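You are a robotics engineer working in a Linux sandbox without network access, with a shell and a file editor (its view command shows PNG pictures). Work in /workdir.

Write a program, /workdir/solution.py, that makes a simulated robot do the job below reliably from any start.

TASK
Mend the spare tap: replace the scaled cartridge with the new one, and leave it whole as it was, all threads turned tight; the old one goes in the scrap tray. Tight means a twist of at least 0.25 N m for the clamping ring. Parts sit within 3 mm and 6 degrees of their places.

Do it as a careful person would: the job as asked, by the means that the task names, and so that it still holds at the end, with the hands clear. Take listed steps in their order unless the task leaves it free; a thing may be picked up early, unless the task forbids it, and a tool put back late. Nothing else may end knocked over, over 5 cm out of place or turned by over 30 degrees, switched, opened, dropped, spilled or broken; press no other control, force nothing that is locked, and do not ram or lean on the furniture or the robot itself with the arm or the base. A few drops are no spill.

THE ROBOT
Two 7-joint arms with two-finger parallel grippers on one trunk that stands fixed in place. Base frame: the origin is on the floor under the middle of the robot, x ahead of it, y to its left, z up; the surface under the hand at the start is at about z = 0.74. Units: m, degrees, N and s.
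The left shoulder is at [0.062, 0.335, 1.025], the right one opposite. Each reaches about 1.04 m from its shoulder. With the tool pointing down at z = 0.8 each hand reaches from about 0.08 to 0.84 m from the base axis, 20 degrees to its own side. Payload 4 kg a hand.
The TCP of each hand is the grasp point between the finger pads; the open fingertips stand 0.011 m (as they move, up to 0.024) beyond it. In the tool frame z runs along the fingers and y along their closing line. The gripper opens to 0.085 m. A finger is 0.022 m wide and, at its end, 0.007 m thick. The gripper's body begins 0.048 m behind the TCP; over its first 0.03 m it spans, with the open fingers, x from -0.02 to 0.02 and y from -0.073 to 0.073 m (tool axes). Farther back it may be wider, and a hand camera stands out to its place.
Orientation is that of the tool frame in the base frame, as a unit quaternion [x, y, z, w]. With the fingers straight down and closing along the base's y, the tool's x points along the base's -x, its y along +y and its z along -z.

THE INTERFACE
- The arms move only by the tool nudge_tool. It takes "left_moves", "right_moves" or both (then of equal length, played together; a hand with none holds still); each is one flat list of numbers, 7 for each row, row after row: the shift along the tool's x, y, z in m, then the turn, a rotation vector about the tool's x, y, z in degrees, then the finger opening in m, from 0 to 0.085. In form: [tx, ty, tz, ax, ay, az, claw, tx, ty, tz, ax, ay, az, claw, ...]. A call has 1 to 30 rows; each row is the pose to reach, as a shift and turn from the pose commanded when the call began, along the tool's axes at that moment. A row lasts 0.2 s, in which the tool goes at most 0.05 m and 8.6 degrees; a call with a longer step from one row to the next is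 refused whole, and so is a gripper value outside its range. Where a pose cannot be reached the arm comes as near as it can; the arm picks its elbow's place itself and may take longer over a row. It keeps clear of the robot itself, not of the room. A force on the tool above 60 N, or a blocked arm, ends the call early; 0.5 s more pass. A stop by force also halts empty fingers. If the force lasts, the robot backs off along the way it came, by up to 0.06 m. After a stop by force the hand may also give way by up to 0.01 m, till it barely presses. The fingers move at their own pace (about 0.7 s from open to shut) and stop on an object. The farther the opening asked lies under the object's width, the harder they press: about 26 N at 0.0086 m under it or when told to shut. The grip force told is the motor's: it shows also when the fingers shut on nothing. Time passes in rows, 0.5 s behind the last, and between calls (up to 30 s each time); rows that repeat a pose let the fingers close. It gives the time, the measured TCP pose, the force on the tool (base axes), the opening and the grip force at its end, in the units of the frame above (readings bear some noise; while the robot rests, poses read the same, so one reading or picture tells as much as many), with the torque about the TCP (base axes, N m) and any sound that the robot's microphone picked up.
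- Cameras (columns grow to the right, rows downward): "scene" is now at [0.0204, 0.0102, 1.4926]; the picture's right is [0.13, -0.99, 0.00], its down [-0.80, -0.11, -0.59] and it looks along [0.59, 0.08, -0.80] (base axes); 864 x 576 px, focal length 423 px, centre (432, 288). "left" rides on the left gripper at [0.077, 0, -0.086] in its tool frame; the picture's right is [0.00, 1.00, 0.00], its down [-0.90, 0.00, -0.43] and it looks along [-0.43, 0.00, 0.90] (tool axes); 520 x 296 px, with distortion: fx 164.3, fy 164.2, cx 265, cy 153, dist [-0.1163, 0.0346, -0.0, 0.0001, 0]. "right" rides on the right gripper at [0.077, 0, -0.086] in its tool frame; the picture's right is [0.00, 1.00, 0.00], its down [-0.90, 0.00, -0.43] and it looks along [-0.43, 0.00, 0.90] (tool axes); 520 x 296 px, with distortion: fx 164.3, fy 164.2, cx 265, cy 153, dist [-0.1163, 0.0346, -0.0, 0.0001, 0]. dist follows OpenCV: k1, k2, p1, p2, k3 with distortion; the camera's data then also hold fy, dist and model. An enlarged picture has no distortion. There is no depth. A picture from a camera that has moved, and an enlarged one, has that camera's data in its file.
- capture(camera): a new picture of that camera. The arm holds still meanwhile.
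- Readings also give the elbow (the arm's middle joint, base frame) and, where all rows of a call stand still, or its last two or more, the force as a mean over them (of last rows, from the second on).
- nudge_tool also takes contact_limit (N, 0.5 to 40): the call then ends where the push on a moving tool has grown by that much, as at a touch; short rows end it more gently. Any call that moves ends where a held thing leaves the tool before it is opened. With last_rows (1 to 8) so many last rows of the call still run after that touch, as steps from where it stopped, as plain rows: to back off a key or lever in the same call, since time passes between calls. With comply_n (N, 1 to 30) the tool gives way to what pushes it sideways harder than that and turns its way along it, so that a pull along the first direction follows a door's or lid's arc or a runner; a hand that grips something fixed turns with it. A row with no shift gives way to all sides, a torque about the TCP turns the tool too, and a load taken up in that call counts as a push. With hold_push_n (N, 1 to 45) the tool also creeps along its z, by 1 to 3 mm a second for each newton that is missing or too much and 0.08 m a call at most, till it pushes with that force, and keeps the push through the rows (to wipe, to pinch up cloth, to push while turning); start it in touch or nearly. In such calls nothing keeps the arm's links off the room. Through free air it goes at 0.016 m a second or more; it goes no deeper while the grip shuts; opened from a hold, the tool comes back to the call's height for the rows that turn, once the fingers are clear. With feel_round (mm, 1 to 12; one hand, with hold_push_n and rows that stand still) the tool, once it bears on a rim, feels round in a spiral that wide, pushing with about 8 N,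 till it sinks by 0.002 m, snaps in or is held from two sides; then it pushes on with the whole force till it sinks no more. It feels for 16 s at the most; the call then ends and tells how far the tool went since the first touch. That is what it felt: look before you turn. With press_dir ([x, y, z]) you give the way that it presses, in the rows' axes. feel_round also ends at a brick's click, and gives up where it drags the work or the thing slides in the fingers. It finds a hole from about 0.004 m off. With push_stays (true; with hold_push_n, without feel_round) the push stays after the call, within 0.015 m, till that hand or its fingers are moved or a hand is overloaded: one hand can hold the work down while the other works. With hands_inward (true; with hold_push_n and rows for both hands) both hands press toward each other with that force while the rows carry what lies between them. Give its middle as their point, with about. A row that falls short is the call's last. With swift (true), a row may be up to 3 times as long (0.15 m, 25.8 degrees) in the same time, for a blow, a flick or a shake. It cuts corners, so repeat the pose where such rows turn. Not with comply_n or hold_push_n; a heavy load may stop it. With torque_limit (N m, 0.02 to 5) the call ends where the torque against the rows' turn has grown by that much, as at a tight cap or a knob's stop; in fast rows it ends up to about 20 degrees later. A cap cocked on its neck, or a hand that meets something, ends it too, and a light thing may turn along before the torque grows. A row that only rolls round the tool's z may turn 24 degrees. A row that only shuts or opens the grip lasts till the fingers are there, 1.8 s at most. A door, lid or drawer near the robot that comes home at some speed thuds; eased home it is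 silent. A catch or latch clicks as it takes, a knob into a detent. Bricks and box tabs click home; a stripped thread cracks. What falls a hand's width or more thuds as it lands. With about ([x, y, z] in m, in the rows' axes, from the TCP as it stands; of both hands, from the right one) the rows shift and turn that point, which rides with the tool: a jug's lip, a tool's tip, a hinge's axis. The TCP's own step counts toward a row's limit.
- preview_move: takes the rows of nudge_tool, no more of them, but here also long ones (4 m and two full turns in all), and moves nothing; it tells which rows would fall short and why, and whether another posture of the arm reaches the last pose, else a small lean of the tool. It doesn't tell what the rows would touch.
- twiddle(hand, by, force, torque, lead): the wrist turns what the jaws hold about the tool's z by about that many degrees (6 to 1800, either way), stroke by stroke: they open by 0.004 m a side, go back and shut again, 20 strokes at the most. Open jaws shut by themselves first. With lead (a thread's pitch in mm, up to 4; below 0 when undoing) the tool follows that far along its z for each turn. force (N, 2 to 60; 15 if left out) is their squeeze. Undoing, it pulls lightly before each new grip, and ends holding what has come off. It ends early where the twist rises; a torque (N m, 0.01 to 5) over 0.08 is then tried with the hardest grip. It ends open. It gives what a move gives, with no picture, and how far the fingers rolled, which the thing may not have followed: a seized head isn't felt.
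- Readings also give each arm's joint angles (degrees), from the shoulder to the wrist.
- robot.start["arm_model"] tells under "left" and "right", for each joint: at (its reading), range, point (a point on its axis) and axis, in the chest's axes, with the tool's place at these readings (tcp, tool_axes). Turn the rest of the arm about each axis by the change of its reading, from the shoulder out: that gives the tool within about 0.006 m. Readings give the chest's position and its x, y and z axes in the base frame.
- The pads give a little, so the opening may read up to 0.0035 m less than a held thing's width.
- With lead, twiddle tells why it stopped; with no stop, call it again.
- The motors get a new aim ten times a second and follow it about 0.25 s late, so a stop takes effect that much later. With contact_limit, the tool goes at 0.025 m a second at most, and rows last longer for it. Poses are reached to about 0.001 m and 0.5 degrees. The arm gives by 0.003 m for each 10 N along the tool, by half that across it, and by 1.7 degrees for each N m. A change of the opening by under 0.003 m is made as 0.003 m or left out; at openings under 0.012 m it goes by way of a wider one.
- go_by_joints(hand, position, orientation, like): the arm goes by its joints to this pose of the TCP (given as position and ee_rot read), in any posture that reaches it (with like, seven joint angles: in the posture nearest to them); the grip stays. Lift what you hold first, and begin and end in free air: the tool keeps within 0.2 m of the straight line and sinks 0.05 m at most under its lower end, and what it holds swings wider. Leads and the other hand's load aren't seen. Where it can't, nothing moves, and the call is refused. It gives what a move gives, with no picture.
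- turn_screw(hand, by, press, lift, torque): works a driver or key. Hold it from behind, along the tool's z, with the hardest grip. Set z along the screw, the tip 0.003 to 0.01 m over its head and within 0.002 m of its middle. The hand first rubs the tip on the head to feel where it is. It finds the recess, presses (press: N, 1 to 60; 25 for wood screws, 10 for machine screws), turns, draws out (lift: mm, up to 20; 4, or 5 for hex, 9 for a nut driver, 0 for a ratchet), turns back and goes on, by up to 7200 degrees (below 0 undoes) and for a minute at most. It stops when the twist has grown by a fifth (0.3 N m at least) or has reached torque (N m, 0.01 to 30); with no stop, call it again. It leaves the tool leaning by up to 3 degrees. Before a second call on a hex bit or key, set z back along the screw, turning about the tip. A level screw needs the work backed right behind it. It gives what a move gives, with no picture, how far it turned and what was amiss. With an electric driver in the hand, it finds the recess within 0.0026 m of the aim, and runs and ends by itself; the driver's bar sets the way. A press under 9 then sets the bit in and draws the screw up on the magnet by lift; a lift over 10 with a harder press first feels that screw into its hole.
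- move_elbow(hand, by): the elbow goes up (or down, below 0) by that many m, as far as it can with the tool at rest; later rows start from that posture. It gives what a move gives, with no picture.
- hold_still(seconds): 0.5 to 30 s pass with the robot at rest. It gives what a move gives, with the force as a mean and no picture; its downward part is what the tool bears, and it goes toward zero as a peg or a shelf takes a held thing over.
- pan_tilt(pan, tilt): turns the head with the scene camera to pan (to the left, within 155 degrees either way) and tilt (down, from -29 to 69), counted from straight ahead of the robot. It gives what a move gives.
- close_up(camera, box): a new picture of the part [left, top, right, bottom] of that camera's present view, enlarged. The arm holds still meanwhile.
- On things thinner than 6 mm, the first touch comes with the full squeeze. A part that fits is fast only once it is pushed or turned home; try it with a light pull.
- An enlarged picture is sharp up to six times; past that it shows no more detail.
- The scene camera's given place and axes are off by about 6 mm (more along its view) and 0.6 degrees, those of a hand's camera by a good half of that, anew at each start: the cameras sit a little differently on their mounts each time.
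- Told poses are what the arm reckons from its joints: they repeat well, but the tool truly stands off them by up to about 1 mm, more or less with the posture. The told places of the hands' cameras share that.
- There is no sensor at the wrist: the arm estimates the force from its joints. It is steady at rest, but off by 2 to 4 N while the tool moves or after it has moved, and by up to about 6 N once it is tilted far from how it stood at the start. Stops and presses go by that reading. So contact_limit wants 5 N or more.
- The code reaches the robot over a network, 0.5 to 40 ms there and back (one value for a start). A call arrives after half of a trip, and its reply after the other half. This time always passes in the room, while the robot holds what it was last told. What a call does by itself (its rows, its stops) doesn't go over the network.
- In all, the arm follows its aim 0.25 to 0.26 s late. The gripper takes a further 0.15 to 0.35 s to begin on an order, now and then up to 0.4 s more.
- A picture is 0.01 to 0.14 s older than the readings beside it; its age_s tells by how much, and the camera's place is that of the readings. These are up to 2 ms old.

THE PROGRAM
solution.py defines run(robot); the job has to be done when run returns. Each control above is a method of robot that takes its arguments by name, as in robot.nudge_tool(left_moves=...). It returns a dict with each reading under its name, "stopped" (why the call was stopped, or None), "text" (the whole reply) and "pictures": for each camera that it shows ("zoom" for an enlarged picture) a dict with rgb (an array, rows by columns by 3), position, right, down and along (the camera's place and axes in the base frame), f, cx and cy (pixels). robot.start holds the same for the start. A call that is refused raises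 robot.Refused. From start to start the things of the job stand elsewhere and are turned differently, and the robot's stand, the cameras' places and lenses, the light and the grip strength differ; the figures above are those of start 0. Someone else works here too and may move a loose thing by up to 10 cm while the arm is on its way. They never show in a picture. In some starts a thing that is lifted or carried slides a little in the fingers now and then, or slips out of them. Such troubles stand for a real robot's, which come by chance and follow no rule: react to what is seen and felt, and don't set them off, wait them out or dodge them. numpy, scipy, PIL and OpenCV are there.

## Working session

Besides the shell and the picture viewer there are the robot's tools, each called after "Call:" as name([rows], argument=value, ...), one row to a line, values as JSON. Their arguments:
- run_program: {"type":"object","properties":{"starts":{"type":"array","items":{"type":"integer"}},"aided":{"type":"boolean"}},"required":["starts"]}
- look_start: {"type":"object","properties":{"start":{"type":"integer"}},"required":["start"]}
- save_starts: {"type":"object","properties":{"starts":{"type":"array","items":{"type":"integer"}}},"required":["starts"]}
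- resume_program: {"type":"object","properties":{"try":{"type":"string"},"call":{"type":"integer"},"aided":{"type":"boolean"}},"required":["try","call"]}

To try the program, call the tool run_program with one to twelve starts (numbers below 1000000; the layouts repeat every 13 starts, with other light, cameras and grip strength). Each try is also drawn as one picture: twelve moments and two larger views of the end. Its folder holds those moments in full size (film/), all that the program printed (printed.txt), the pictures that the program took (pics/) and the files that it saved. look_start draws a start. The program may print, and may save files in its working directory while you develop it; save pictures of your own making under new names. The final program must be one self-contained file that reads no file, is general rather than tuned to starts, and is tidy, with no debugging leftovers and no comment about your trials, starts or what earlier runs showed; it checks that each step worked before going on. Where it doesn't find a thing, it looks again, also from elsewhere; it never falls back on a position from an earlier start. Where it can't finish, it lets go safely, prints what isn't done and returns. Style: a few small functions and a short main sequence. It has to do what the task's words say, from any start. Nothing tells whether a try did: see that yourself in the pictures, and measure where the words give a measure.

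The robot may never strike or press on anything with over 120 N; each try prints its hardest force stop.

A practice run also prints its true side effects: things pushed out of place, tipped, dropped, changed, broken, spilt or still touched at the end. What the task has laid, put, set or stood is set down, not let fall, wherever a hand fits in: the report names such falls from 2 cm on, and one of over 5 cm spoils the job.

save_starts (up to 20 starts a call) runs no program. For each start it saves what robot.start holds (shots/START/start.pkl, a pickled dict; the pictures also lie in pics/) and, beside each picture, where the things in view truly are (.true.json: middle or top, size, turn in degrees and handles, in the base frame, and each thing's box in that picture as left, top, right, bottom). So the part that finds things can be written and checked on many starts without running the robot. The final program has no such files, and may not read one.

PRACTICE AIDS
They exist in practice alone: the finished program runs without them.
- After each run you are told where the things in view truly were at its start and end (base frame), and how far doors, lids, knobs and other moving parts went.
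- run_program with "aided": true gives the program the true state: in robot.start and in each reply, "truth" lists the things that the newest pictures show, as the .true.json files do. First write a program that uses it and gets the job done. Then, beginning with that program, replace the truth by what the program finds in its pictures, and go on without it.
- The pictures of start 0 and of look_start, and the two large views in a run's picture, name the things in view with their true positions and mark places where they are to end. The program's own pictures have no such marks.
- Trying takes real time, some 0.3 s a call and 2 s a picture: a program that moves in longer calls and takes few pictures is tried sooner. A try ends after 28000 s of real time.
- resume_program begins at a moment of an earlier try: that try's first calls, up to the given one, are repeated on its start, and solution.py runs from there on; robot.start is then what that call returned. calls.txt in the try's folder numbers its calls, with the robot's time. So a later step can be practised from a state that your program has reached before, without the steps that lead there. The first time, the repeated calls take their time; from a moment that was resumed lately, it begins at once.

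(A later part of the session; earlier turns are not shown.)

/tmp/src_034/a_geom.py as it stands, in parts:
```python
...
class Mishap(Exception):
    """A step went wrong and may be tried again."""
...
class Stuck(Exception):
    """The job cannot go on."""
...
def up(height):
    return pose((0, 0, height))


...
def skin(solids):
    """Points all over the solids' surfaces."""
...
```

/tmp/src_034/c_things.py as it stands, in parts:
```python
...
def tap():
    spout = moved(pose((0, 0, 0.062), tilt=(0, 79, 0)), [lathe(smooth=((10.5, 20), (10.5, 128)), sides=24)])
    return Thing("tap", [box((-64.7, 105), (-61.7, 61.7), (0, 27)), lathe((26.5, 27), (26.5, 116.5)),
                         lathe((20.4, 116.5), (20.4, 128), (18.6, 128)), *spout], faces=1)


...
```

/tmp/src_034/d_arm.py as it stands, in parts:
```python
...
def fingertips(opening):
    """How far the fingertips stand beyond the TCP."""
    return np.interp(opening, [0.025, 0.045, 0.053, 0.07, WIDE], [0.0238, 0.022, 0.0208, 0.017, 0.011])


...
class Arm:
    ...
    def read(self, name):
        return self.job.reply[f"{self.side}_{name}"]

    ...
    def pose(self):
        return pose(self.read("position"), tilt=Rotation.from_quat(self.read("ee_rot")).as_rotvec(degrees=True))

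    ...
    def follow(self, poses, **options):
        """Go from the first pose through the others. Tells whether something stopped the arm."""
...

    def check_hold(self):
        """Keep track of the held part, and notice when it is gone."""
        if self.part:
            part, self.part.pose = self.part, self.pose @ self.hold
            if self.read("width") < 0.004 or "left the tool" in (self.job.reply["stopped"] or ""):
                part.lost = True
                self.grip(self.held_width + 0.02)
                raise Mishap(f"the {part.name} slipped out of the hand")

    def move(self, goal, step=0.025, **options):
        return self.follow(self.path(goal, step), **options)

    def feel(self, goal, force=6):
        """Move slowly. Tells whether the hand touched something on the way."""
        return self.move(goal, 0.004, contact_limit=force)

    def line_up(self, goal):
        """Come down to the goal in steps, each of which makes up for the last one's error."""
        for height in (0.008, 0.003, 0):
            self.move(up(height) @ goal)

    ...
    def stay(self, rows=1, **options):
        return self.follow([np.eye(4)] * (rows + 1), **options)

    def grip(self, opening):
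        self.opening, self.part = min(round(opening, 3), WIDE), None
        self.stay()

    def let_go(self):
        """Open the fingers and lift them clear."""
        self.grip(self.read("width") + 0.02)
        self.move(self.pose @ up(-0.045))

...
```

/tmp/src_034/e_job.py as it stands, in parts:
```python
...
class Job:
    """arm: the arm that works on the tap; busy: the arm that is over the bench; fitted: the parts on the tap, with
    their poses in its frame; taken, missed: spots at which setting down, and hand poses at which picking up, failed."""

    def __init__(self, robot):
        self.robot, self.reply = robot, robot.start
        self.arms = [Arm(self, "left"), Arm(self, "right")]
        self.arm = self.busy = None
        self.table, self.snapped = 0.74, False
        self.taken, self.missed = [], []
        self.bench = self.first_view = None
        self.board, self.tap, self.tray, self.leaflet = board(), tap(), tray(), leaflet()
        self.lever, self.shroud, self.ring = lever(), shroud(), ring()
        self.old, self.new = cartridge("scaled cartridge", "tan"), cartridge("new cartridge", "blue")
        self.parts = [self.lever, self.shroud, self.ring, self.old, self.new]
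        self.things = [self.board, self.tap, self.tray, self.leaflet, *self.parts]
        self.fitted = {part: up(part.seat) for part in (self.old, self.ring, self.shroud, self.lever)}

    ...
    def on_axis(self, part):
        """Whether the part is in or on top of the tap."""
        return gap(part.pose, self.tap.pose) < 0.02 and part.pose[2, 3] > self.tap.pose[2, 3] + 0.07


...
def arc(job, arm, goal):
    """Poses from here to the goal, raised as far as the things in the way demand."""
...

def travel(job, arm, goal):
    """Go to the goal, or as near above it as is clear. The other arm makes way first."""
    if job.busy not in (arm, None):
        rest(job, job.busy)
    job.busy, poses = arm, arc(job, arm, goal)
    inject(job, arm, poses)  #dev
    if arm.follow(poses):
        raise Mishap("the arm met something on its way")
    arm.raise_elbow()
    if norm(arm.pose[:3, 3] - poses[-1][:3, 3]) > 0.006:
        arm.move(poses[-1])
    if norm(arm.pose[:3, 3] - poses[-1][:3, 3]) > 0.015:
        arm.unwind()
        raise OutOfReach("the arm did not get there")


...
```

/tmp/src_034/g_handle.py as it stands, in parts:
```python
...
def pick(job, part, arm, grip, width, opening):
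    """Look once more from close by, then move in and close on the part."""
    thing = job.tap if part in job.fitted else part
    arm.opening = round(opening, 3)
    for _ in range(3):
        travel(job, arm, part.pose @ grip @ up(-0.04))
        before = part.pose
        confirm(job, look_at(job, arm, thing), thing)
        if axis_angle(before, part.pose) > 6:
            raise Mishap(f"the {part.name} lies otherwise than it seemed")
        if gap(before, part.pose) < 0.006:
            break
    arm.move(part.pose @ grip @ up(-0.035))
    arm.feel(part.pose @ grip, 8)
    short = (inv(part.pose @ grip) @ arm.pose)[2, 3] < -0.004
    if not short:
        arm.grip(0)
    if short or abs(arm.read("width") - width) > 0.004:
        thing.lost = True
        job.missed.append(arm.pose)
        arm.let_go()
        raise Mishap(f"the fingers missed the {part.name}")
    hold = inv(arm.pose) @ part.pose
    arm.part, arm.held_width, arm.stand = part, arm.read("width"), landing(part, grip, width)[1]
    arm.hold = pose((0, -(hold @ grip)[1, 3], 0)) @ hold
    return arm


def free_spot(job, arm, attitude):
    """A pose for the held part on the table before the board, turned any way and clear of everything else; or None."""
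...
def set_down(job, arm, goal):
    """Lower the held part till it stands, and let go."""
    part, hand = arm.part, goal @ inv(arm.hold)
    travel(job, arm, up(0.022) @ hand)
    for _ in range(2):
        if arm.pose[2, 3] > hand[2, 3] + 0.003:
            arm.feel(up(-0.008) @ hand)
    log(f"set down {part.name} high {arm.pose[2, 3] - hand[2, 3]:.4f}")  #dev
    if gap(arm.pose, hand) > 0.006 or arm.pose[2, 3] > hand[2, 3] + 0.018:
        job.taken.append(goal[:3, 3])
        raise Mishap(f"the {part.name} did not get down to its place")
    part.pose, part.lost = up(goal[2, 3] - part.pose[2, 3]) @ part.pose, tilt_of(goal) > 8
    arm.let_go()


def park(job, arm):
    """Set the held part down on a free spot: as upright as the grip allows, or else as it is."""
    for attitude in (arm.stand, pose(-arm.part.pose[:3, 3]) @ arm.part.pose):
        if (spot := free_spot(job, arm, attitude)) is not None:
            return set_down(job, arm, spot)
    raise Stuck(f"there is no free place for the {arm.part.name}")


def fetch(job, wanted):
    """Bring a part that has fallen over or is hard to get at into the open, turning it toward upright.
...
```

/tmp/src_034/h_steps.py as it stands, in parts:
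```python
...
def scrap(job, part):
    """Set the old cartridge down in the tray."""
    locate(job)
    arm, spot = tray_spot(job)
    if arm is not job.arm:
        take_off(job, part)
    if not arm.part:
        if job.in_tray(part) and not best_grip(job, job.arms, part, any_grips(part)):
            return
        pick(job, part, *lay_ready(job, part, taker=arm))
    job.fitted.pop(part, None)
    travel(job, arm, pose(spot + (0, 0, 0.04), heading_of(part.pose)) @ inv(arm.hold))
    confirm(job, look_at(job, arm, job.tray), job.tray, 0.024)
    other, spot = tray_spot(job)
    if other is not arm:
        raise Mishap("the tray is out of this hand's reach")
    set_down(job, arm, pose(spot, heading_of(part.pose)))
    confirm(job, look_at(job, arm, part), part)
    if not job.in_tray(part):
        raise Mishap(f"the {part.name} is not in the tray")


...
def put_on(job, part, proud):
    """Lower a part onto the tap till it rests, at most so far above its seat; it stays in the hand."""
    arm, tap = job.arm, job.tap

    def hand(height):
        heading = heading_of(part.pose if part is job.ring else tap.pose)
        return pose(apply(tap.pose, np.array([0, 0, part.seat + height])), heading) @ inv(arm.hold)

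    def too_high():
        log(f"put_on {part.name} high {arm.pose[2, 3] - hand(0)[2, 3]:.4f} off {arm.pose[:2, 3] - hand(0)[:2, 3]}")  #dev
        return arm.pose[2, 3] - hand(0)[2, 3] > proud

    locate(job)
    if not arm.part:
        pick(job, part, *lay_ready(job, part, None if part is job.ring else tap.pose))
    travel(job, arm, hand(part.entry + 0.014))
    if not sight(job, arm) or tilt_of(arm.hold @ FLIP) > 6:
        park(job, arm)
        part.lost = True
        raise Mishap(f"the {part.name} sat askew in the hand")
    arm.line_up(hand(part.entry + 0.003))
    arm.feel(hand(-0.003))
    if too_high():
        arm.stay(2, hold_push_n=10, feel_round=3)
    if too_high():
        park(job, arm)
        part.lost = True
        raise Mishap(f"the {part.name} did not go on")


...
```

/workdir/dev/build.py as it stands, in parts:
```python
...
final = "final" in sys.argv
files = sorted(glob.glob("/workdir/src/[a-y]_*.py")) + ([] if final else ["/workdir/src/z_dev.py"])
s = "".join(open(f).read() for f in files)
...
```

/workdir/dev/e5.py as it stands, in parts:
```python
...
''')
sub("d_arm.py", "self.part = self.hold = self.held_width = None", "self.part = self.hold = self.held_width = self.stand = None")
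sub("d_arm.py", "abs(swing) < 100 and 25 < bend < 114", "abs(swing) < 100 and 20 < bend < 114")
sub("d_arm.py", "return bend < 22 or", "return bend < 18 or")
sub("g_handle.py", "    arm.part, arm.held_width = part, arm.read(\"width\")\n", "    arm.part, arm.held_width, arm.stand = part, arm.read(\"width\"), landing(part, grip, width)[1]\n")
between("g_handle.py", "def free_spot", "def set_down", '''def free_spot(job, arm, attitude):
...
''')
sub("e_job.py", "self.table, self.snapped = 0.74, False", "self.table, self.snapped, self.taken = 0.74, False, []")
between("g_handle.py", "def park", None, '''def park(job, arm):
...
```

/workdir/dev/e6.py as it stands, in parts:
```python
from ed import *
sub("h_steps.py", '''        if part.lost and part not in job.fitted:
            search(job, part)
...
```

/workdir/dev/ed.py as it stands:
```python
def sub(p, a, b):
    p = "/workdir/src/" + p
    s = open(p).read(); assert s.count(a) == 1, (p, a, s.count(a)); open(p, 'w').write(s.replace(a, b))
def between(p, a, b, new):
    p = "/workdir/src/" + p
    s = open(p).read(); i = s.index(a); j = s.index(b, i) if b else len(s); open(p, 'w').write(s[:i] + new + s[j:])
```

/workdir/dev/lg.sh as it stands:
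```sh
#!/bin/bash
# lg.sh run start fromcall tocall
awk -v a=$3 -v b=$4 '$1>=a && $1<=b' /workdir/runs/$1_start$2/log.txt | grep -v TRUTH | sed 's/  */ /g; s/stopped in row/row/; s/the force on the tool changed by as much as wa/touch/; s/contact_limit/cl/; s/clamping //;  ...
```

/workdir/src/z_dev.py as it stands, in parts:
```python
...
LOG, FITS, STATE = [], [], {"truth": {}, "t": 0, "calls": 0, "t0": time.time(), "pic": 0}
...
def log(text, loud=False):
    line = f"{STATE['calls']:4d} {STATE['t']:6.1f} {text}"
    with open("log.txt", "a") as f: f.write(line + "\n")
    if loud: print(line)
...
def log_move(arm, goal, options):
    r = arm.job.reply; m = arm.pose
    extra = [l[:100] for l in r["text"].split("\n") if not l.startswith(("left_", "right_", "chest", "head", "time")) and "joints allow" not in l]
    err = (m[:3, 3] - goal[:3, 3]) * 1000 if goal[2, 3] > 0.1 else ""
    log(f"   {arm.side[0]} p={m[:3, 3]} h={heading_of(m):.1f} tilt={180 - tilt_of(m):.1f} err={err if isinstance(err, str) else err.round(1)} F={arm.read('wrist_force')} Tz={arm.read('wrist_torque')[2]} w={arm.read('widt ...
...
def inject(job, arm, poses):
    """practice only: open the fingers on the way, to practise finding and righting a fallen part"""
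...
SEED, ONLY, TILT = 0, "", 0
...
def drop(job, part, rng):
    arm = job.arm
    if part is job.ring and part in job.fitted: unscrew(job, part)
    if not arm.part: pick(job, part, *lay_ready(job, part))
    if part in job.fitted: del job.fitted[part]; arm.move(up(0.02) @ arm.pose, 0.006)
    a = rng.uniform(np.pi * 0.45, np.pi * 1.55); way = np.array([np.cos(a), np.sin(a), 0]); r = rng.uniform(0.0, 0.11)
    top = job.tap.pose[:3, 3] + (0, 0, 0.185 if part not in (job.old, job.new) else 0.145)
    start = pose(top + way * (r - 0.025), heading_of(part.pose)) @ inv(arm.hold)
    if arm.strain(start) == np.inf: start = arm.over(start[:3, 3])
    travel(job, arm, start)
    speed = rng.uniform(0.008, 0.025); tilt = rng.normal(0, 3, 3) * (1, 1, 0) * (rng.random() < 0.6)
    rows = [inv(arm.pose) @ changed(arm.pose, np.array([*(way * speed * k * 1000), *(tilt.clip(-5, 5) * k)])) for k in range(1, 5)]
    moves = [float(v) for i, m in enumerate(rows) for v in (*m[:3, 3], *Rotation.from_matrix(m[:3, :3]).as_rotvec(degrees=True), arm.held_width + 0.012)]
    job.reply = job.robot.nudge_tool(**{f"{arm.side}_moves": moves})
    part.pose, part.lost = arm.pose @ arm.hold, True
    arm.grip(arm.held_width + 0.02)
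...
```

```bash
cd /workdir/dev && python3 - <<'E'
from ed import *
between("d_arm.py", "    def check_hold(self):", "    def move(self, goal", '''    def check_hold(self):
        """Keep track of the held part, and notice when the fingers are empty or have shut on something else."""
        if self.part:
            part, self.part.pose = self.part, self.pose @ self.hold
            if self.read("width") < self.held_width - 0.005 or "left the tool" in (self.job.reply["stopped"] or ""):
                self.give_up()
                raise Mishap(f"the {part.name} slipped out of the hand")

    def give_up(self):
        """Lower whatever is in the fingers till it stands, and let go. The part will have to be looked for."""
        self.part.lost, self.part = True, None
        self.stay()
        if self.read("width") > 0.004:
            self.feel(up(-0.08) @ self.pose)
            self.job.missed.append(self.pose)
        self.let_go(self.held_width)

''')
sub("d_arm.py", '''    def let_go(self):
        """Open the fingers and lift them clear."""
        self.grip(self.read("width") + 0.02)
''', '''    def let_go(self, width=0):
        """Open the fingers past what they hold, or past that width, and lift them clear."""
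        self.grip(max(self.read("width"), width) + 0.02)
''')
sub("e_job.py", '''    job.busy, poses = arm, arc(job, arm, goal)
    inject(job, arm, poses)  #dev
    if arm.follow(poses):
        raise Mishap("the arm met something on its way")
''', '''    if arm.part and job.on_axis(arm.part):
        clear_stem(job, arm)
    job.busy, poses = arm, arc(job, arm, goal)
    inject(job, arm, poses)  #dev
    if arm.follow(poses, **job.caution):
        job.caution = {"contact_limit": 20}
        raise Mishap("the arm met something on its way")
''')
sub("e_job.py", '''def travel(job, arm, goal):''', '''def clear_stem(job, arm):
    """Lift the held part slowly till the fingers, should it slip, can no longer shut on the tap's stem."""
    rise = job.tap.pose[2, 3] + job.old.seat + job.old.skin[:, 2].max() + fingertips(0) + 0.003 - arm.pose[2, 3]
    if rise > 0.003:
        inject_catch(job, arm, "lift", rise)  #dev
        arm.feel(up(rise) @ arm.pose, 10)


def travel(job, arm, goal):''')
sub("e_job.py", '''    their poses in its frame; taken, missed: spots at which setting down, and hand poses at which picking up, failed."""''',
 '''    their poses in its frame; taken, missed: spots at which setting down, and hand poses at which a grip, failed;
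    caution: the limit under which the arms travel after a knock."""''')
sub("e_job.py", "        self.taken, self.missed = [], []\n", "        self.taken, self.missed, self.caution = [], [], {}\n")
sub("g_handle.py", '''    """Set the held part down on a free spot: as upright as the grip allows, or else as it is."""
    for attitude in (arm.stand, pose(-arm.part.pose[:3, 3]) @ arm.part.pose):
        if (spot := free_spot(job, arm, attitude)) is not None:
            return set_down(job, arm, spot)
    raise Stuck(f"there is no free place for the {arm.part.name}")
''', '''    """Set the held part down on a free spot: as upright as the grip allows, or else as it is."""
    part = arm.part
    for attitude in (arm.stand, pose(-part.pose[:3, 3]) @ part.pose):
        if (spot := free_spot(job, arm, attitude)) is not None:
            return set_down(job, arm, spot)
    arm.give_up()
    raise Mishap(f"this grip reaches no free place for the {part.name}")
''')
sub("g_handle.py", '''    travel(job, arm, up(0.022) @ hand)
''', '''    travel(job, arm, up(0.022) @ hand)
    inject_catch(job, arm, "down", 0)  #dev
''')
sub("h_steps.py", '''    if part in job.fitted:
        del job.fitted[part]
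        arm.move(up(0.02) @ arm.pose, 0.006)
    park(job, arm)
''', '''    job.fitted.pop(part, None)
    arm.move(up(0.02) @ arm.pose, 0.006)
    park(job, arm)
''')
sub("h_steps.py", '''    arm.line_up(hand(part.entry + 0.003))
''', '''    arm.line_up(hand(part.entry + 0.003))
    inject_catch(job, arm, "on", 0)  #dev
''')
s = open("/workdir/src/z_dev.py").read()
s += '''
CATCH = 0.6
def inject_catch(job, arm, where, rise):
    """practice only: open the fingers for a moment and shut them again, near a support"""
    if "crng" not in STATE:
        STATE["crng"], STATE["caught"] = np.random.default_rng(int(job.robot.start["pictures"]["scene"]["rgb"].sum()) + SEED + 77), []
    rng, part = STATE["crng"], arm.part
    if not part or (where, part.name) in STATE["caught"] or arm.held_width < 0.015 or part is job.lever: return
    if where == "down" and "cartridge" not in part.name: return
    STATE["caught"].append((where, part.name))
    if rng.random() >= CATCH: return
    log(f"INJECTED catch {where} {part.name}", True)
    rise = rng.uniform(0, max(rise - 0.012, 0))
    if rise > 0.002: arm.feel(up(rise) @ arm.pose, 10)
    row = lambda z, w: [0, 0, -z, 0, 0, 0, w]
    moves = row(0, arm.held_width + 0.008) + row(0, 0.0)
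    for k in range(1, 6 if where == "lift" else 1): moves += row(0.003 * k, 0.0)
    job.reply = job.robot.nudge_tool(**{f"{arm.side}_moves": [float(v) for v in moves]})
    log_move(arm, arm.pose, {"inj": 1})
    arm.check_hold()
'''
open("/workdir/src/z_dev.py", "w").write(s)
E
python3 build.py; grep -n "job.busy" ../src/*.py | head -30
```

```text
1724 lines
../src/e_job.py:110:    if job.busy not in (arm, None):
../src/e_job.py:111:        rest(job, job.busy)
../src/e_job.py:114:    job.busy, poses = arm, arc(job, arm, goal)
../src/e_job.py:129:    job.busy = None
../src/f_find.py:82:        return arm.strain(arm.over(place + (0, 0, 0.05))) == np.inf, arm is not (job.busy or job.arm)
../src/f_find.py:119:    if job.busy:
../src/f_find.py:120:        rest(job, job.busy)
../src/h_steps.py:246:    if job.busy and not job.busy.part and not job.busy.opening:
../src/h_steps.py:247:        job.busy.let_go()
../src/h_steps.py:264:    if job.busy and job.busy.part:
../src/h_steps.py:265:        park(job, job.busy)
../src/h_steps.py:266:    if job.busy:
../src/h_steps.py:267:        rest(job, job.busy)
../src/z_dev.py:128:            if job.busy: job.busy.let_go()
```

```bash
cd /workdir/dev && python3 - <<'E'
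from ed import *
sub("d_arm.py", '''            self.job.missed.append(self.pose)
''', '')
sub("g_handle.py", '''    arm.give_up()
    raise Mishap(f"this grip''', '''    job.missed.append(arm.pose)
    arm.give_up()
    raise Mishap(f"this grip''')
E
python3 build.py; grep -n "def gap" -A4 ../src/a_geom.py
```

```text
1724 lines
75:def gap(a, b):
76-    """The level distance between two poses."""
77-    return norm(a[:2, 3] - b[:2, 3])
78-
79-
```

Call:
run_program(starts=[53018,53024,64,65,66,67,68,70,71,72,73,74], aided=true)

```text
start 53018: the program ran to its end; ended at 596 s after 342 calls; force stops 0; side effects: none; picture: runs/042_start53018/film.png
truly, at the start (base frame, m): new cartridge middle [0.402, -0.01, 0.759], turned 101.0 degrees; domed shroud middle [0.593, 0.06, 0.878], turned 0.0 degrees; mixer lever middle [0.593, 0.027, 0.905], turned 0.0 degrees; tap scrap top [0.558, 0.23, 0.752], turned -90.0 degrees; spare tap middle [0.593, 0.027, 0.812], turned 0.0 degrees; scrap tray middle [0.558, 0.23, 0.76], turned -90.0 degrees
truly, at the end (base frame, m): new cartridge middle [0.593, 0.058, 0.875], turned 0.0 degrees; domed shroud middle [0.593, 0.06, 0.878], turned 1.0 degrees; mixer lever middle [0.593, 0.027, 0.905], turned 1.0 degrees; scaled cartridge middle [0.559, 0.229, 0.787], turned 0.0 degrees; tap scrap top [0.558, 0.23, 0.752], turned -90.0 degrees; scrap tray middle [0.558, 0.23, 0.76], turned -90.0 degrees
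Trying again: the clamping ring is not where it was.
 180  340.0 MISHAP the clamping ring is not where it was
 272  483.8 INJECTED catch on shroud
Trying again: the shroud slipped out of the hand.
 277  490.2 MISHAP the shroud slipped out of the hand
The tap is mended.
 342  595.6 END real 654

start 53024: the program ran to its end; ended at 715 s after 403 calls; force stops 0; side effects: none; picture: runs/042_start53024/film.png
truly, at the start (base frame, m): new cartridge middle [0.491, 0.001, 0.783], turned -35.0 degrees; domed shroud middle [0.593, 0.11, 0.878], turned 0.0 degrees; mixer lever middle [0.593, 0.077, 0.905], turned 0.0 degrees; tap scrap top [0.558, 0.28, 0.752], turned -90.0 degrees; spare tap middle [0.593, 0.076, 0.812], turned 0.0 degrees; red work board middle [0.613, 0.085, 0.744], turned -90.0 degrees; scrap tray middle [0.558, 0.28, 0.76], turned -90.0 degrees
truly, at the end (base frame, m): new cartridge middle [0.594, 0.111, 0.875], turned 1.0 degrees; domed shroud middle [0.593, 0.112, 0.878], turned 1.0 degrees; mixer lever middle [0.593, 0.079, 0.905], turned -1.0 degrees; scaled cartridge middle [0.558, 0.279, 0.787], turned 0.0 degrees; tap scrap top [0.558, 0.28, 0.752], turned -90.0 degrees; scrap tray middle [0.558, 0.28, 0.76], turned -90.0 degrees
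  45   83.9 INJECTED catch lift shroud
Trying again: the shroud slipped out of the hand.
  51   93.5 MISHAP the shroud slipped out of the hand
 296  512.4 INJECTED catch on shroud
Trying again: the shroud slipped out of the hand.
 301  519.1 MISHAP the shroud slipped out of the hand
The tap is mended.
 403  715.2 END real 917

start 64: the program ran to its end; ended at 568 s after 321 calls; force stops 0; side effects: none; picture: runs/042_start64/film.png
truly, at the start (base frame, m): new cartridge middle [0.512, -0.236, 0.757], turned -85.0 degrees; domed shroud middle [0.693, -0.09, 0.878], turned 0.0 degrees; mixer lever middle [0.693, -0.123, 0.905], turned 0.0 degrees; tap scrap top [0.658, 0.08, 0.752], turned -90.0 degrees
truly, at the end (base frame, m): new cartridge middle [0.693, -0.091, 0.875], turned 0.0 degrees; domed shroud middle [0.693, -0.09, 0.878], turned 0.0 degrees; mixer lever middle [0.694, -0.123, 0.905], turned 1.0 degrees; scaled cartridge middle [0.647, 0.072, 0.787], turned 0.0 degrees; tap scrap top [0.658, 0.08, 0.752], turned -90.0 degrees
  70  133.7 INJECTED catch lift shroud
Trying again: the shroud slipped out of the hand.
  76  141.1 MISHAP the shroud slipped out of the hand
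The tap is mended.
 321  567.7 END real 626

start 65: the program ran to its end; ended at 756 s after 357 calls; force stops 0; side effects: none; picture: runs/042_start65/film.png
truly, at the start (base frame, m): new cartridge middle [0.471, -0.118, 0.757], turned 95.0 degrees; domed shroud middle [0.643, 0.06, 0.878], turned 0.0 degrees; mixer lever middle [0.643, 0.027, 0.905], turned 0.0 degrees; tap scrap top [0.608, 0.23, 0.752], turned -90.0 degrees; spare tap middle [0.643, 0.026, 0.812], turned 0.0 degrees
truly, at the end (base frame, m): new cartridge middle [0.466, -0.012, 0.775], turned -120.0 degrees; clamping ring middle [0.46, 0.244, 0.747], turned -134.0 degrees; domed shroud middle [0.459, -0.115, 0.753], turned -26.0 degrees; mixer lever middle [0.46, 0.122, 0.753], turned 0.0 degrees; scaled cartridge middle [0.643, 0.06, 0.882], turned 11.0 degrees; tap scrap top [0.608, 0.23, 0.752], turned -90.0 degrees; scrap tray middle [0.608, 0.23, 0.76], turned -90.0 degrees
  36   76.7 INJECTED catch down new cartridge
Trying again: the new cartridge slipped out of the hand.
  41   83.2 MISHAP the new cartridge slipped out of the hand
  70  134.9 INJECTED catch lift shroud
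Trying again: the shroud slipped out of the hand.
  76  143.7 MISHAP the shroud slipped out of the hand
 162  308.9 INJECTED catch lift clamping ring
Trying again: the clamping ring slipped out of the hand.
 168  316.9 MISHAP the clamping ring slipped out of the hand
Trying again: the fingers missed the scaled cartridge.
 209  394.0 MISHAP the fingers missed the scaled cartridge
Trying again: the fingers missed the scaled cartridge.
 226  420.3 MISHAP the fingers missed the scaled cartridge
Trying again: the fingers missed the scaled cartridge.
 245  453.9 MISHAP the fingers missed the scaled cartridge
Trying again: the fingers missed the scaled cartridge.
 275  509.1 MISHAP the fingers missed the scaled cartridge
Stopped: the tap was not found. Not done: put the scaled cartridge in the tray; put in the new cartridge; screw the ring tight; press on the shroud; press on the lever; check the tap.
 357  755.5 END real 930

start 66: the program ran to its end; ended at 2208 s after 764 calls; force stops 0; side effects: none; picture: runs/042_start66/film.png
truly, at the start (base frame, m): new cartridge middle [0.416, 0.019, 0.756], turned -92.0 degrees; domed shroud middle [0.593, 0.06, 0.878], turned 0.0 degrees; mixer lever middle [0.593, 0.027, 0.905], turned 0.0 degrees; tap scrap top [0.558, 0.23, 0.752], turned -90.0 degrees; scrap tray middle [0.558, 0.23, 0.76], turned -90.0 degrees; spare tap middle [0.593, 0.027, 0.812], turned 0.0 degrees
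truly, at the end (base frame, m): new cartridge middle [0.588, 0.066, 0.875], turned 3.0 degrees; clamping ring middle [0.587, 0.067, 0.878], turned -45.0 degrees; domed shroud middle [0.409, 0.182, 0.753], turned 0.0 degrees; mixer lever middle [0.41, 0.058, 0.753], turned 0.0 degrees; scaled cartridge middle [0.56, 0.229, 0.787], turned 1.0 degrees; tap scrap top [0.558, 0.23, 0.752], turned -90.0 degrees; scrap tray middle [0.558, 0.23, 0.76], turned -90.0 degrees
  69  131.0 INJECTED catch lift shroud
Trying again: the shroud slipped out of the hand.
  74  138.8 MISHAP the shroud slipped out of the hand
 202  365.9 INJECTED catch on clamping ring
Trying again: the clamping ring slipped out of the hand.
 207  372.2 MISHAP the clamping ring slipped out of the hand
Trying again: the arm met something on its way.
 235  422.6 MISHAP the arm met something on its way
Trying again: the clamping ring slipped out of the hand.
 240  429.6 MISHAP the clamping ring slipped out of the hand
Stopped: the clamping ring was not found. Not done: screw the ring tight; press on the shroud; press on the lever; check the tap.
 764 2208.2 END real 1695

start 67: the program ran to its end; ended at 834 s after 392 calls; force stops 0; side effects: none; picture: runs/042_start67/film.png
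truly, at the start (base frame, m): new cartridge middle [0.562, -0.29, 0.783], turned 83.0 degrees; domed shroud middle [0.643, -0.04, 0.878], turned 0.0 degrees; mixer lever middle [0.643, -0.073, 0.905], turned 0.0 degrees; tap scrap top [0.608, 0.13, 0.752], turned -90.0 degrees; scrap tray middle [0.608, 0.13, 0.76], turned -90.0 degrees; spare tap middle [0.643, -0.073, 0.812], turned 0.0 degrees
truly, at the end (base frame, m): new cartridge middle [0.562, -0.29, 0.783], turned 83.0 degrees; clamping ring middle [0.461, 0.114, 0.747], turned 118.0 degrees; domed shroud middle [0.461, 0.023, 0.753], turned 64.0 degrees; mixer lever middle [0.46, -0.099, 0.753], turned 0.0 degrees; scaled cartridge middle [0.64, -0.039, 0.883], turned -23.0 degrees; tap scrap top [0.608, 0.13, 0.752], turned -90.0 degrees
  44   76.5 INJECTED catch lift shroud
Trying again: the shroud slipped out of the hand.
  50   86.4 MISHAP the shroud slipped out of the hand
 163  313.1 INJECTED catch lift clamping ring
Trying again: the clamping ring slipped out of the hand.
 168  320.8 MISHAP the clamping ring slipped out of the hand
Trying again: the fingers missed the scaled cartridge.
 245  463.7 MISHAP the fingers missed the scaled cartridge
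Trying again: the fingers missed the scaled cartridge.
 262  491.0 MISHAP the fingers missed the scaled cartridge
Trying again: the fingers missed the scaled cartridge.
 279  519.3 MISHAP the fingers missed the scaled cartridge
Trying again: the fingers missed the scaled cartridge.
 308  578.0 MISHAP the fingers missed the scaled cartridge
Stopped: the tap was not found. Not done: put the scaled cartridge in the tray; put in the new cartridge; screw the ring tight; press on the shroud; press on the lever; check the tap.
 392  834.5 END real 1041

start 68: the program ran to its end; ended at 675 s after 312 calls; force stops 0; side effects: none; picture: runs/042_start68/film.png
truly, at the start (base frame, m): new cartridge middle [0.542, -0.283, 0.783], turned 144.0 degrees; domed shroud middle [0.643, -0.04, 0.878], turned 0.0 degrees; mixer lever middle [0.643, -0.073, 0.905], turned 0.0 degrees; tap scrap top [0.608, 0.13, 0.752], turned -90.0 degrees; scrap tray middle [0.608, 0.13, 0.76], turned -90.0 degrees; spare tap middle [0.643, -0.073, 0.812], turned 0.0 degrees; red work board middle [0.663, -0.065, 0.744], turned -90.0 degrees
truly, at the end (base frame, m): new cartridge middle [0.542, -0.283, 0.783], turned 144.0 degrees; clamping ring middle [0.462, 0.117, 0.747], turned 120.0 degrees; domed shroud middle [0.46, 0.027, 0.753], turned -1.0 degrees; mixer lever middle [0.461, -0.097, 0.753], turned 0.0 degrees; scaled cartridge middle [0.643, -0.04, 0.883], turned -18.0 degrees; tap scrap top [0.608, 0.13, 0.752], turned -90.0 degrees
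  44   78.0 INJECTED catch lift shroud
Trying again: the shroud slipped out of the hand.
  50   86.7 MISHAP the shroud slipped out of the hand
 123  227.9 INJECTED catch lift clamping ring
Trying again: the clamping ring slipped out of the hand.
 128  235.8 MISHAP the clamping ring slipped out of the hand
Trying again: the fingers missed the scaled cartridge.
 169  309.8 MISHAP the fingers missed the scaled cartridge
Trying again: the fingers missed the scaled cartridge.
 186  336.8 MISHAP the fingers missed the scaled cartridge
Trying again: the fingers missed the scaled cartridge.
 203  364.7 MISHAP the fingers missed the scaled cartridge
Trying again: the fingers missed the scaled cartridge.
 232  421.1 MISHAP the fingers missed the scaled cartridge
Stopped: the tap was not found. Not done: put the scaled cartridge in the tray; put in the new cartridge; screw the ring tight; press on the shroud; press on the lever; check the tap.
 312  674.5 END real 853

start 70: the program ran to its end; ended at 796 s after 414 calls; force stops 0; side effects: none; picture: runs/042_start70/film.png
truly, at the start (base frame, m): new cartridge middle [0.556, -0.203, 0.783], turned -40.0 degrees; domed shroud middle [0.643, 0.06, 0.878], turned 0.0 degrees; mixer lever middle [0.643, 0.027, 0.905], turned 0.0 degrees; tap scrap top [0.608, 0.23, 0.752], turned -90.0 degrees
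truly, at the end (base frame, m): new cartridge middle [0.642, 0.059, 0.875], turned -1.0 degrees; clamping ring middle [0.642, 0.061, 0.878], turned 161.0 degrees; domed shroud middle [0.46, 0.212, 0.753], turned 0.0 degrees; mixer lever middle [0.46, 0.09, 0.753], turned 1.0 degrees; scaled cartridge middle [0.609, 0.229, 0.787], turned 1.0 degrees; tap scrap top [0.608, 0.23, 0.752], turned -90.0 degrees; scrap tray middle [0.608, 0.23, 0.76], turned -90.0 degrees
  35   72.0 INJECTED catch down new cartridge
Trying again: the new cartridge slipped out of the hand.
  40   77.4 MISHAP the new cartridge slipped out of the hand
  69  127.9 INJECTED catch lift shroud
Trying again: the shroud slipped out of the hand.
  75  137.2 MISHAP the shroud slipped out of the hand
Trying again: the clamping ring slipped out of the hand.
 185  364.0 MISHAP the clamping ring slipped out of the hand
 249  497.5 INJECTED catch lift clamping ring
Trying again: the clamping ring slipped out of the hand.
 255  506.4 MISHAP the clamping ring slipped out of the hand
 370  716.1 INJECTED catch on clamping ring
Trying again: the clamping ring slipped out of the hand.
 375  722.5 MISHAP the clamping ring slipped out of the hand
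Stopped: no hand can get at the clamping ring. Not done: screw the ring tight; press on the shroud; press on the lever; check the tap.
 414  796.2 END real 938

start 71: the program ran to its end; ended at 1120 s after 640 calls; force stops 0; side effects: none; picture: runs/042_start71/film.png
truly, at the start (base frame, m): new cartridge middle [0.503, -0.302, 0.783], turned -9.0 degrees; domed shroud middle [0.593, -0.09, 0.878], turned 0.0 degrees; mixer lever middle [0.593, -0.123, 0.905], turned 0.0 degrees; tap scrap top [0.558, 0.08, 0.752], turned -90.0 degrees; scrap tray middle [0.558, 0.08, 0.76], turned -90.0 degrees; spare tap middle [0.593, -0.124, 0.812], turned 0.0 degrees
truly, at the end (base frame, m): new cartridge middle [0.592, -0.09, 0.875], turned 1.0 degrees; domed shroud middle [0.593, -0.089, 0.878], turned 0.0 degrees; mixer lever middle [0.592, -0.122, 0.905], turned -1.0 degrees; scaled cartridge middle [0.559, 0.078, 0.787], turned 0.0 degrees; tap scrap top [0.558, 0.08, 0.752], turned -90.0 degrees; spare tap middle [0.593, -0.123, 0.812], turned 0.0 degrees
Trying again: the lever slipped out of the hand.
  38   62.1 MISHAP the lever slipped out of the hand
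  56   93.1 INJECTED catch lift shroud
Trying again: the shroud slipped out of the hand.
  62  103.3 MISHAP the shroud slipped out of the hand
Trying again: the clamping ring slipped out of the hand.
 183  341.7 MISHAP the clamping ring slipped out of the hand
 241  453.4 INJECTED catch lift clamping ring
Trying again: the clamping ring slipped out of the hand.
 247  462.2 MISHAP the clamping ring slipped out of the hand
Trying again: the clamping ring is not where it was.
 343  624.2 MISHAP the clamping ring is not where it was
 366  667.2 INJECTED catch on clamping ring
Trying again: the clamping ring slipped out of the hand.
 371  673.8 MISHAP the clamping ring slipped out of the hand
 531  911.9 INJECTED catch on shroud
Trying again: the shroud slipped out of the hand.
 536  922.0 MISHAP the shroud slipped out of the hand
The tap is mended.
 640 1119.8 END real 1288

start 72: the program ran to its end; ended at 499 s after 294 calls; force stops 0; side effects: none; picture: runs/042_start72/film.png
truly, at the start (base frame, m): new cartridge middle [0.543, -0.159, 0.783], turned 144.0 degrees; domed shroud middle [0.643, 0.01, 0.878], turned 0.0 degrees; mixer lever middle [0.643, -0.023, 0.905], turned 0.0 degrees; tap scrap top [0.608, 0.18, 0.752], turned -90.0 degrees; scrap tray middle [0.608, 0.18, 0.76], turned -90.0 degrees; spare tap middle [0.643, -0.024, 0.812], turned 0.0 degrees
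truly, at the end (base frame, m): new cartridge middle [0.642, 0.01, 0.875], turned 1.0 degrees; domed shroud middle [0.642, 0.01, 0.878], turned 1.0 degrees; mixer lever middle [0.643, -0.023, 0.905], turned 1.0 degrees; scaled cartridge middle [0.607, 0.179, 0.787], turned 0.0 degrees; tap scrap top [0.608, 0.18, 0.752], turned -90.0 degrees; scrap tray middle [0.608, 0.18, 0.76], turned -90.0 degrees
  46   92.6 INJECTED catch lift shroud
Trying again: the shroud slipped out of the hand.
  52  101.3 MISHAP the shroud slipped out of the hand
The tap is mended.
 294  498.9 END real 533

start 73: the program ran to its end; ended at 767 s after 351 calls; force stops 0; side effects: none; picture: runs/042_start73/film.png
truly, at the start (base frame, m): new cartridge middle [0.611, -0.227, 0.783], turned -87.0 degrees; domed shroud middle [0.643, 0.01, 0.878], turned 0.0 degrees; mixer lever middle [0.643, -0.023, 0.905], turned 0.0 degrees; tap scrap top [0.608, 0.18, 0.752], turned -90.0 degrees; scrap tray middle [0.608, 0.18, 0.76], turned -90.0 degrees; spare tap middle [0.643, -0.024, 0.812], turned 0.0 degrees
truly, at the end (base frame, m): new cartridge middle [0.461, -0.075, 0.775], turned -121.0 degrees; clamping ring middle [0.462, -0.164, 0.747], turned -165.0 degrees; domed shroud middle [0.462, 0.166, 0.753], turned 1.0 degrees; mixer lever middle [0.461, 0.043, 0.753], turned 0.0 degrees; scaled cartridge middle [0.643, 0.01, 0.883], turned 18.0 degrees; tap scrap top [0.608, 0.18, 0.752], turned -90.0 degrees; scrap tray middle [0.608, 0.18, 0.76], turned -90.0 degrees
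  68  130.7 INJECTED catch lift shroud
Trying again: the shroud slipped out of the hand.
  74  140.1 MISHAP the shroud slipped out of the hand
 154  291.0 INJECTED catch lift clamping ring
Trying again: the clamping ring slipped out of the hand.
 159  298.7 MISHAP the clamping ring slipped out of the hand
Trying again: the fingers missed the scaled cartridge.
 199  370.9 MISHAP the fingers missed the scaled cartridge
Trying again: the fingers missed the scaled cartridge.
 218  402.4 MISHAP the fingers missed the scaled cartridge
Trying again: the fingers missed the scaled cartridge.
 236  432.2 MISHAP the fingers missed the scaled cartridge
Trying again: the fingers missed the scaled cartridge.
 267  499.7 MISHAP the fingers missed the scaled cartridge
Stopped: the tap was not found. Not done: put the scaled cartridge in the tray; put in the new cartridge; screw the ring tight; press on the shroud; press on the lever; check the tap.
 351  766.5 END real 959

start 74: the program ran to its end; ended at 835 s after 376 calls; force stops 0; side effects: none; picture: runs/042_start74/film.png
truly, at the start (base frame, m): new cartridge middle [0.541, -0.154, 0.783], turned -12.0 degrees; domed shroud middle [0.643, 0.06, 0.878], turned 0.0 degrees; mixer lever middle [0.643, 0.027, 0.905], turned 0.0 degrees; tap scrap top [0.608, 0.23, 0.752], turned -90.0 degrees; scrap tray middle [0.608, 0.23, 0.76], turned -90.0 degrees
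truly, at the end (base frame, m): new cartridge middle [0.541, -0.154, 0.783], turned -12.0 degrees; clamping ring middle [0.461, -0.084, 0.747], turned 166.0 degrees; domed shroud middle [0.462, 0.155, 0.753], turned 0.0 degrees; mixer lever middle [0.462, 0.033, 0.753], turned 0.0 degrees; scaled cartridge middle [0.642, 0.061, 0.882], turned 15.0 degrees; tap scrap top [0.608, 0.23, 0.752], turned -90.0 degrees; scrap tray middle [0.608, 0.23, 0.76], turned -90.0 degrees
  46   90.4 INJECTED catch lift shroud
Trying again: the shroud slipped out of the hand.
  52   99.7 MISHAP the shroud slipped out of the hand
 156  323.4 INJECTED catch lift clamping ring
Trying again: the clamping ring slipped out of the hand.
 161  331.1 MISHAP the clamping ring slipped out of the hand
Trying again: the fingers missed the scaled cartridge.
 230  477.1 MISHAP the fingers missed the scaled cartridge
Trying again: the fingers missed the scaled cartridge.
 247  503.9 MISHAP the fingers missed the scaled cartridge
Trying again: the fingers missed the scaled cartridge.
 265  535.9 MISHAP the fingers missed the scaled cartridge
Trying again: the fingers missed the scaled cartridge.
 294  592.6 MISHAP the fingers missed the scaled cartridge
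Stopped: the tap was not found. Not done: put the scaled cartridge in the tray; put in the new cartridge; screw the ring tight; press on the shroud; press on the lever; check the tap.
 376  834.7 END real 1065
```

```bash
cd /workdir/dev; W=210 ./lg.sh 042 68 118 170 | grep -v "FIT.*ring" | cut -c1-200 | head -90; grep TRUTH ../runs/042_start68/log.txt | tail -12 | cut -c1-150
```

```text
 118 218.2 r p=[ 0.6439 -0.04 0.8934] h=-110.1 tilt=0.0 err=[ 0.5 -0.2 0. ] F=[-1.9, 2.5, 0.4] Tz=0.16 w=0.0616 wr=117 q56=-45,87 
 119 220.0 r p=[ 0.6433 -0.0395 0.8934] h=-110.0 tilt=0.2 err= F=[-2.1, 0.8, 0.5] Tz=0.04 w=0.0473 wr=117 q56=-45,87 
 120 220.7 r p=[ 0.6433 -0.0395 0.8934] h=-110.0 tilt=0.2 err=[ 0. 0. -1.5] F=[-1.8, 0.8, -1.5] Tz=0.03 w=0.0473 wr=117 q56=-45,87 
 121 225.5 r p=[ 0.6437 -0.0396 0.895 ] h=161.7 tilt=0.2 err= F=[-3.3, 0.9, 0.3] Tz=0.16 w=0.0473 wr=-116 q56=45,86 
 121 225.5 turned -272 stopped False ring z 0.0046
 122 226.6 r p=[ 0.6439 -0.0403 0.9027] h=161.6 tilt=0.2 err=[ 0.2 -0.7 -0.3] F=[-1.7, 1.7, -0.6] Tz=-0.11 w=0.0473 wr=-117 q56=44,87 {'cl': 6} 
 122 226.6 STEP take_off ring real 260
 123 227.9 r p=[ 0.6435 -0.0391 0.923 ] h=161.6 tilt=0.2 err=[-0.4 1.2 0.3] F=[-1.5, 0.1, -1.3] Tz=-0.05 w=0.0473 wr=-118 q56=44,89 
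 123 227.9 INJECTED catch lift ring
 124 230.8 r p=[ 0.6442 -0.039 0.9379] h=161.6 tilt=0.3 err=[0. 0. 0.] F=[-1.6, -0.1, 0.2] Tz=0.03 w=0.0092 wr=-118 q56=43,91 {'inj': 1} 
 125 231.5 r p=[ 0.6441 -0.0395 0.9375] h=161.6 tilt=0.2 err= F=[-2.0, -0.1, 0.6] Tz=0.03 w=0.0092 wr=-118 q56=43,91 
 126 232.9 r p=[ 0.6444 -0.0393 0.9314] h=161.6 tilt=0.2 err=[ 0.3 0.2 73.9] F=[-2.4, 1.3, 2.1] Tz=0.07 w=0.0092 wr=-118 q56=43,90 {'cl': 6} ['row 4 (right hand): touchs asked; the commanded ']
 127 234.8 r p=[ 0.6443 -0.0395 0.9314] h=161.5 tilt=0.2 err= F=[-2.7, 0.5, 2.1] Tz=0.07 w=0.0672 wr=-118 q56=43,90 
 128 235.8 r p=[ 0.6435 -0.0391 0.9762] h=161.6 tilt=0.3 err=[-0.6 0.4 -0.2] F=[-0.9, 0.9, 0.0] Tz=0.04 w=0.0672 wr=-121 q56=42,97 
 128 235.8 MISHAP the ring slipped out of the hand
 129 240.4 r p=[ 0.3594 -0.329 1.0875] h=59.8 tilt=0.2 err=[-0.6 1. 2.5] F=[-1.6, 2.3, -1.0] Tz=-0.02 w=0.0672 wr=-61 q56=-0,81 
 131 245.4 r p=[ 0.6441 -0.1161 0.9732] h=89.7 tilt=0.3 err=[ 0.2 -0.6 -1.8] F=[-1.1, -0.6, 1.0] Tz=0.05 w=0.0851 wr=-54 q56=33,90 
 132 247.3 r p=[ 0.644 -0.1163 0.9735] h=90.2 tilt=0.3 err=[0. 0. 0.] F=[-1.1, 0.8, 0.0] Tz=0.05 w=0.0851 wr=-66 q56=8,85 {'elbow': 1} ['right hand out of reach, approached as far as the arm can: row 
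 135 251.0 r p=[0.5937 0.0491 0.9748] h=120.0 tilt=0.1 err=[ 0.5 0.5 -0.2] F=[-2.1, 0.5, -0.1] Tz=0.03 w=0.0851 wr=-80 q56=12,92 
 138 254.9 r p=[ 0.5418 -0.0394 0.9754] h=-179.9 tilt=0.3 err=[-0.7 -0.2 0.4] F=[-0.2, 0.6, 0.4] Tz=0.07 w=0.0851 wr=-136 q56=19,79 
 140 255.9 FOUND ring views 3 at [ 0.6439 -0.0392 0.765 ] match 0.16 [ 0.6117 -0.0694 0.7981] tilt 90 TRUE [0.643, -0.039, 0.881] tilt 3
 141 262.9 r p=[ 0.6443 -0.1163 0.9755] h=89.9 tilt=0.2 err=[ 0.9 -0.2 0.5] F=[-2.5, 0.1, 1.7] Tz=0.02 w=0.0851 wr=-67 q56=5,86 
 144 266.2 r p=[ 0.6427 -0.0142 0.9743] h=89.8 tilt=0.2 err=[-0.7 0.9 -0.7] F=[-2.1, -0.9, 1.0] Tz=0.01 w=0.0851 wr=-60 q56=6,94 
 147 270.1 r p=[ 0.6651 -0.0277 0.9753] h=30.0 tilt=0.3 err=[ 0.4 -0.3 0.3] F=[-2.4, -0.3, -0.1] Tz=0.13 w=0.0851 wr=-4 q56=-1,100 
 149 271.1 FOUND ring views 3 at [ 0.6434 -0.0398 0.893 ] match 0.71 [ 0.6441 -0.0388 0.8797] tilt 4 TRUE [0.643, -0.039, 0.881] tilt 3
 150 279.9 r p=[ 0.6465 -0.036 0.9351] h=90.2 tilt=4.0 err=[-0.2 -0.3 -0.1] F=[-1.3, 1.4, 3.2] Tz=-0.04 w=0.068 wr=-62 q56=6,95 
 153 282.1 r p=[ 0.6462 -0.0358 0.9299] h=91.0 tilt=4.4 err=[ 0.1 0.3 -0.3] F=[-2.9, -1.5, 1.7] Tz=0.14 w=0.068 wr=-62 q56=6,94 
 154 284.5 r p=[ 0.6443 -0.0378 0.8951] h=91.5 tilt=4.5 err=[-0.2 0.3 -0.2] F=[-3.1, -0.3, 1.2] Tz=0.18 w=0.068 wr=-62 q56=7,88 {'cl': 8} 
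 155 286.3 r p=[ 0.6443 -0.0378 0.8952] h=91.5 tilt=4.3 err= F=[-3.5, -0.2, 1.2] Tz=0.21 w=0.0473 wr=-62 q56=7,88 
 156 287.6 r p=[ 0.6443 -0.0382 0.916 ] h=91.5 tilt=4.3 err=[ 0. -0.4 0.8] F=[-2.0, -1.1, -1.3] Tz=-0.03 w=0.0473 wr=-62 q56=7,91 
 157 289.5 r p=[ 0.6445 -0.0383 0.9374] h=91.5 tilt=4.3 err=[ 0.2 -0.1 -0.4] F=[-3.0, 1.3, -1.3] Tz=0.0 w=0.0473 wr=-63 q56=7,95 {'cl': 10} 
 158 293.4 r p=[0.4609 0.1189 0.7924] h=120.1 tilt=0.3 err=[-0.3 1.1 -0.6] F=[-1.7, 0.7, 0.9] Tz=0.19 w=0.0473 wr=-65 q56=11,57 
 159 296.1 r p=[0.4622 0.1174 0.7626] h=120.0 tilt=0.2 err=[ 1. -0.4 7.6] F=[-3.0, 0.6, 2.2] Tz=0.19 w=0.0473 wr=-64 q56=12,54 {'cl': 6} ['row 10 (right hand): touchs asked; the commanded']
 159 296.1 set down ring high -0.0004
 160 297.4 r p=[0.4622 0.1174 0.7626] h=120.0 tilt=0.4 err= F=[-2.8, 1.0, 2.1] Tz=0.19 w=0.0675 wr=-64 q56=12,54 
 161 298.4 r p=[0.4618 0.1173 0.808 ] h=120.0 tilt=0.3 err=[-0.2 -0.3 0.4] F=[-1.8, 0.3, -1.0] Tz=-0.07 w=0.0675 wr=-65 q56=11,59 
 161 298.4 STEP scrap scaled real 331
 162 302.0 r p=[ 0.6443 -0.0388 0.9552] h=90.5 tilt=0.3 err=[ 0.9 1. -1.1] F=[-2.2, 0.3, 1.2] Tz=0.11 w=0.0297 wr=-62 q56=5,89 
 164 303.0 FIT 34 tap match=0.52 col=0.91 p=[ 0.6441 -0.0395 0.748 ] h=-90.2 tilt=0.0 TRUE [0.643, -0.074, 0.812] yaw 0.0 tilt 0 err=[ 1. 1.5 -0. ]
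 165 304.1 r p=[ 0.6442 -0.0393 0.9522] h=89.7 tilt=0.4 err=[0.1 0.2 0.9] F=[-3.4, 0.3, -0.3] Tz=0.22 w=0.0297 wr=-61 q56=5,87 
 166 306.4 r p=[ 0.6442 -0.0392 0.9155] h=89.8 tilt=0.5 err=[ 0.1 0.3 -0.8] F=[-2.3, 0.3, 2.0] Tz=0.03 w=0.0297 wr=-61 q56=5,82 {'cl': 8} 
 167 307.6 r p=[ 0.6442 -0.0392 0.9156] h=89.7 tilt=0.4 err= F=[-1.9, 0.5, 2.2] Tz=0.04 w=0.0249 wr=-61 q56=5,82 
 168 308.9 r p=[ 0.6442 -0.0392 0.9156] h=89.7 tilt=0.4 err= F=[-2.0, 0.3, 2.1] Tz=0.04 w=0.0456 wr=-61 q56=5,82 
 169 309.8 r p=[ 0.6441 -0.0396 0.9608] h=89.8 tilt=0.5 err=[-0.2 -0.1 0.2] F=[-1.2, 0.1, 0.7] Tz=-0.03 w=0.0456 wr=-62 q56=5,89 
 169 309.8 MISHAP the fingers missed the scaled
 170 312.2 r p=[ 0.6436 -0.1471 0.9756] h=89.8 tilt=0.2 err=[-0.4 0.2 0.6] F=[-3.7, 1.0, -0.3] Tz=-0.02 w=0.0851 wr=-70 q56=6,84 
 267  513.3 TRUTH new car [0.542, -0.283, 0.783] y144.0 t0
 270  526.3 TRUTH new car [0.542, -0.283, 0.783] y144.0 t0; clampin [0.462, 0.117, 0.747] y120.0 t0
 273  541.4 TRUTH new car [0.542, -0.283, 0.783] y144.0 t0
 276  552.7 TRUTH new car [0.542, -0.283, 0.783] y144.0 t0
 279  565.8 TRUTH new car [0.542, -0.283, 0.783] y144.0 t0; clampin [0.462, 0.117, 0.747] y120.0 t0
 289  589.7 TRUTH new car [0.542, -0.283, 0.783] y144.0 t0; clampin [0.462, 0.117, 0.747] y120.0 t0
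 293  601.1 TRUTH new car [0.542, -0.283, 0.783] y144.0 t0
 296  612.4 TRUTH new car [0.542, -0.283, 0.783] y144.0 t0
 300  626.7 TRUTH new car [0.542, -0.283, 0.783] y144.0 t0; clampin [0.462, 0.117, 0.747] y120.0 t0
 303  637.6 TRUTH new car [0.542, -0.283, 0.783] y144.0 t0
 307  651.3 TRUTH new car [0.542, -0.283, 0.783] y144.0 t0
 311  664.7 TRUTH new car [0.542, -0.283, 0.783] y144.0 t0
```

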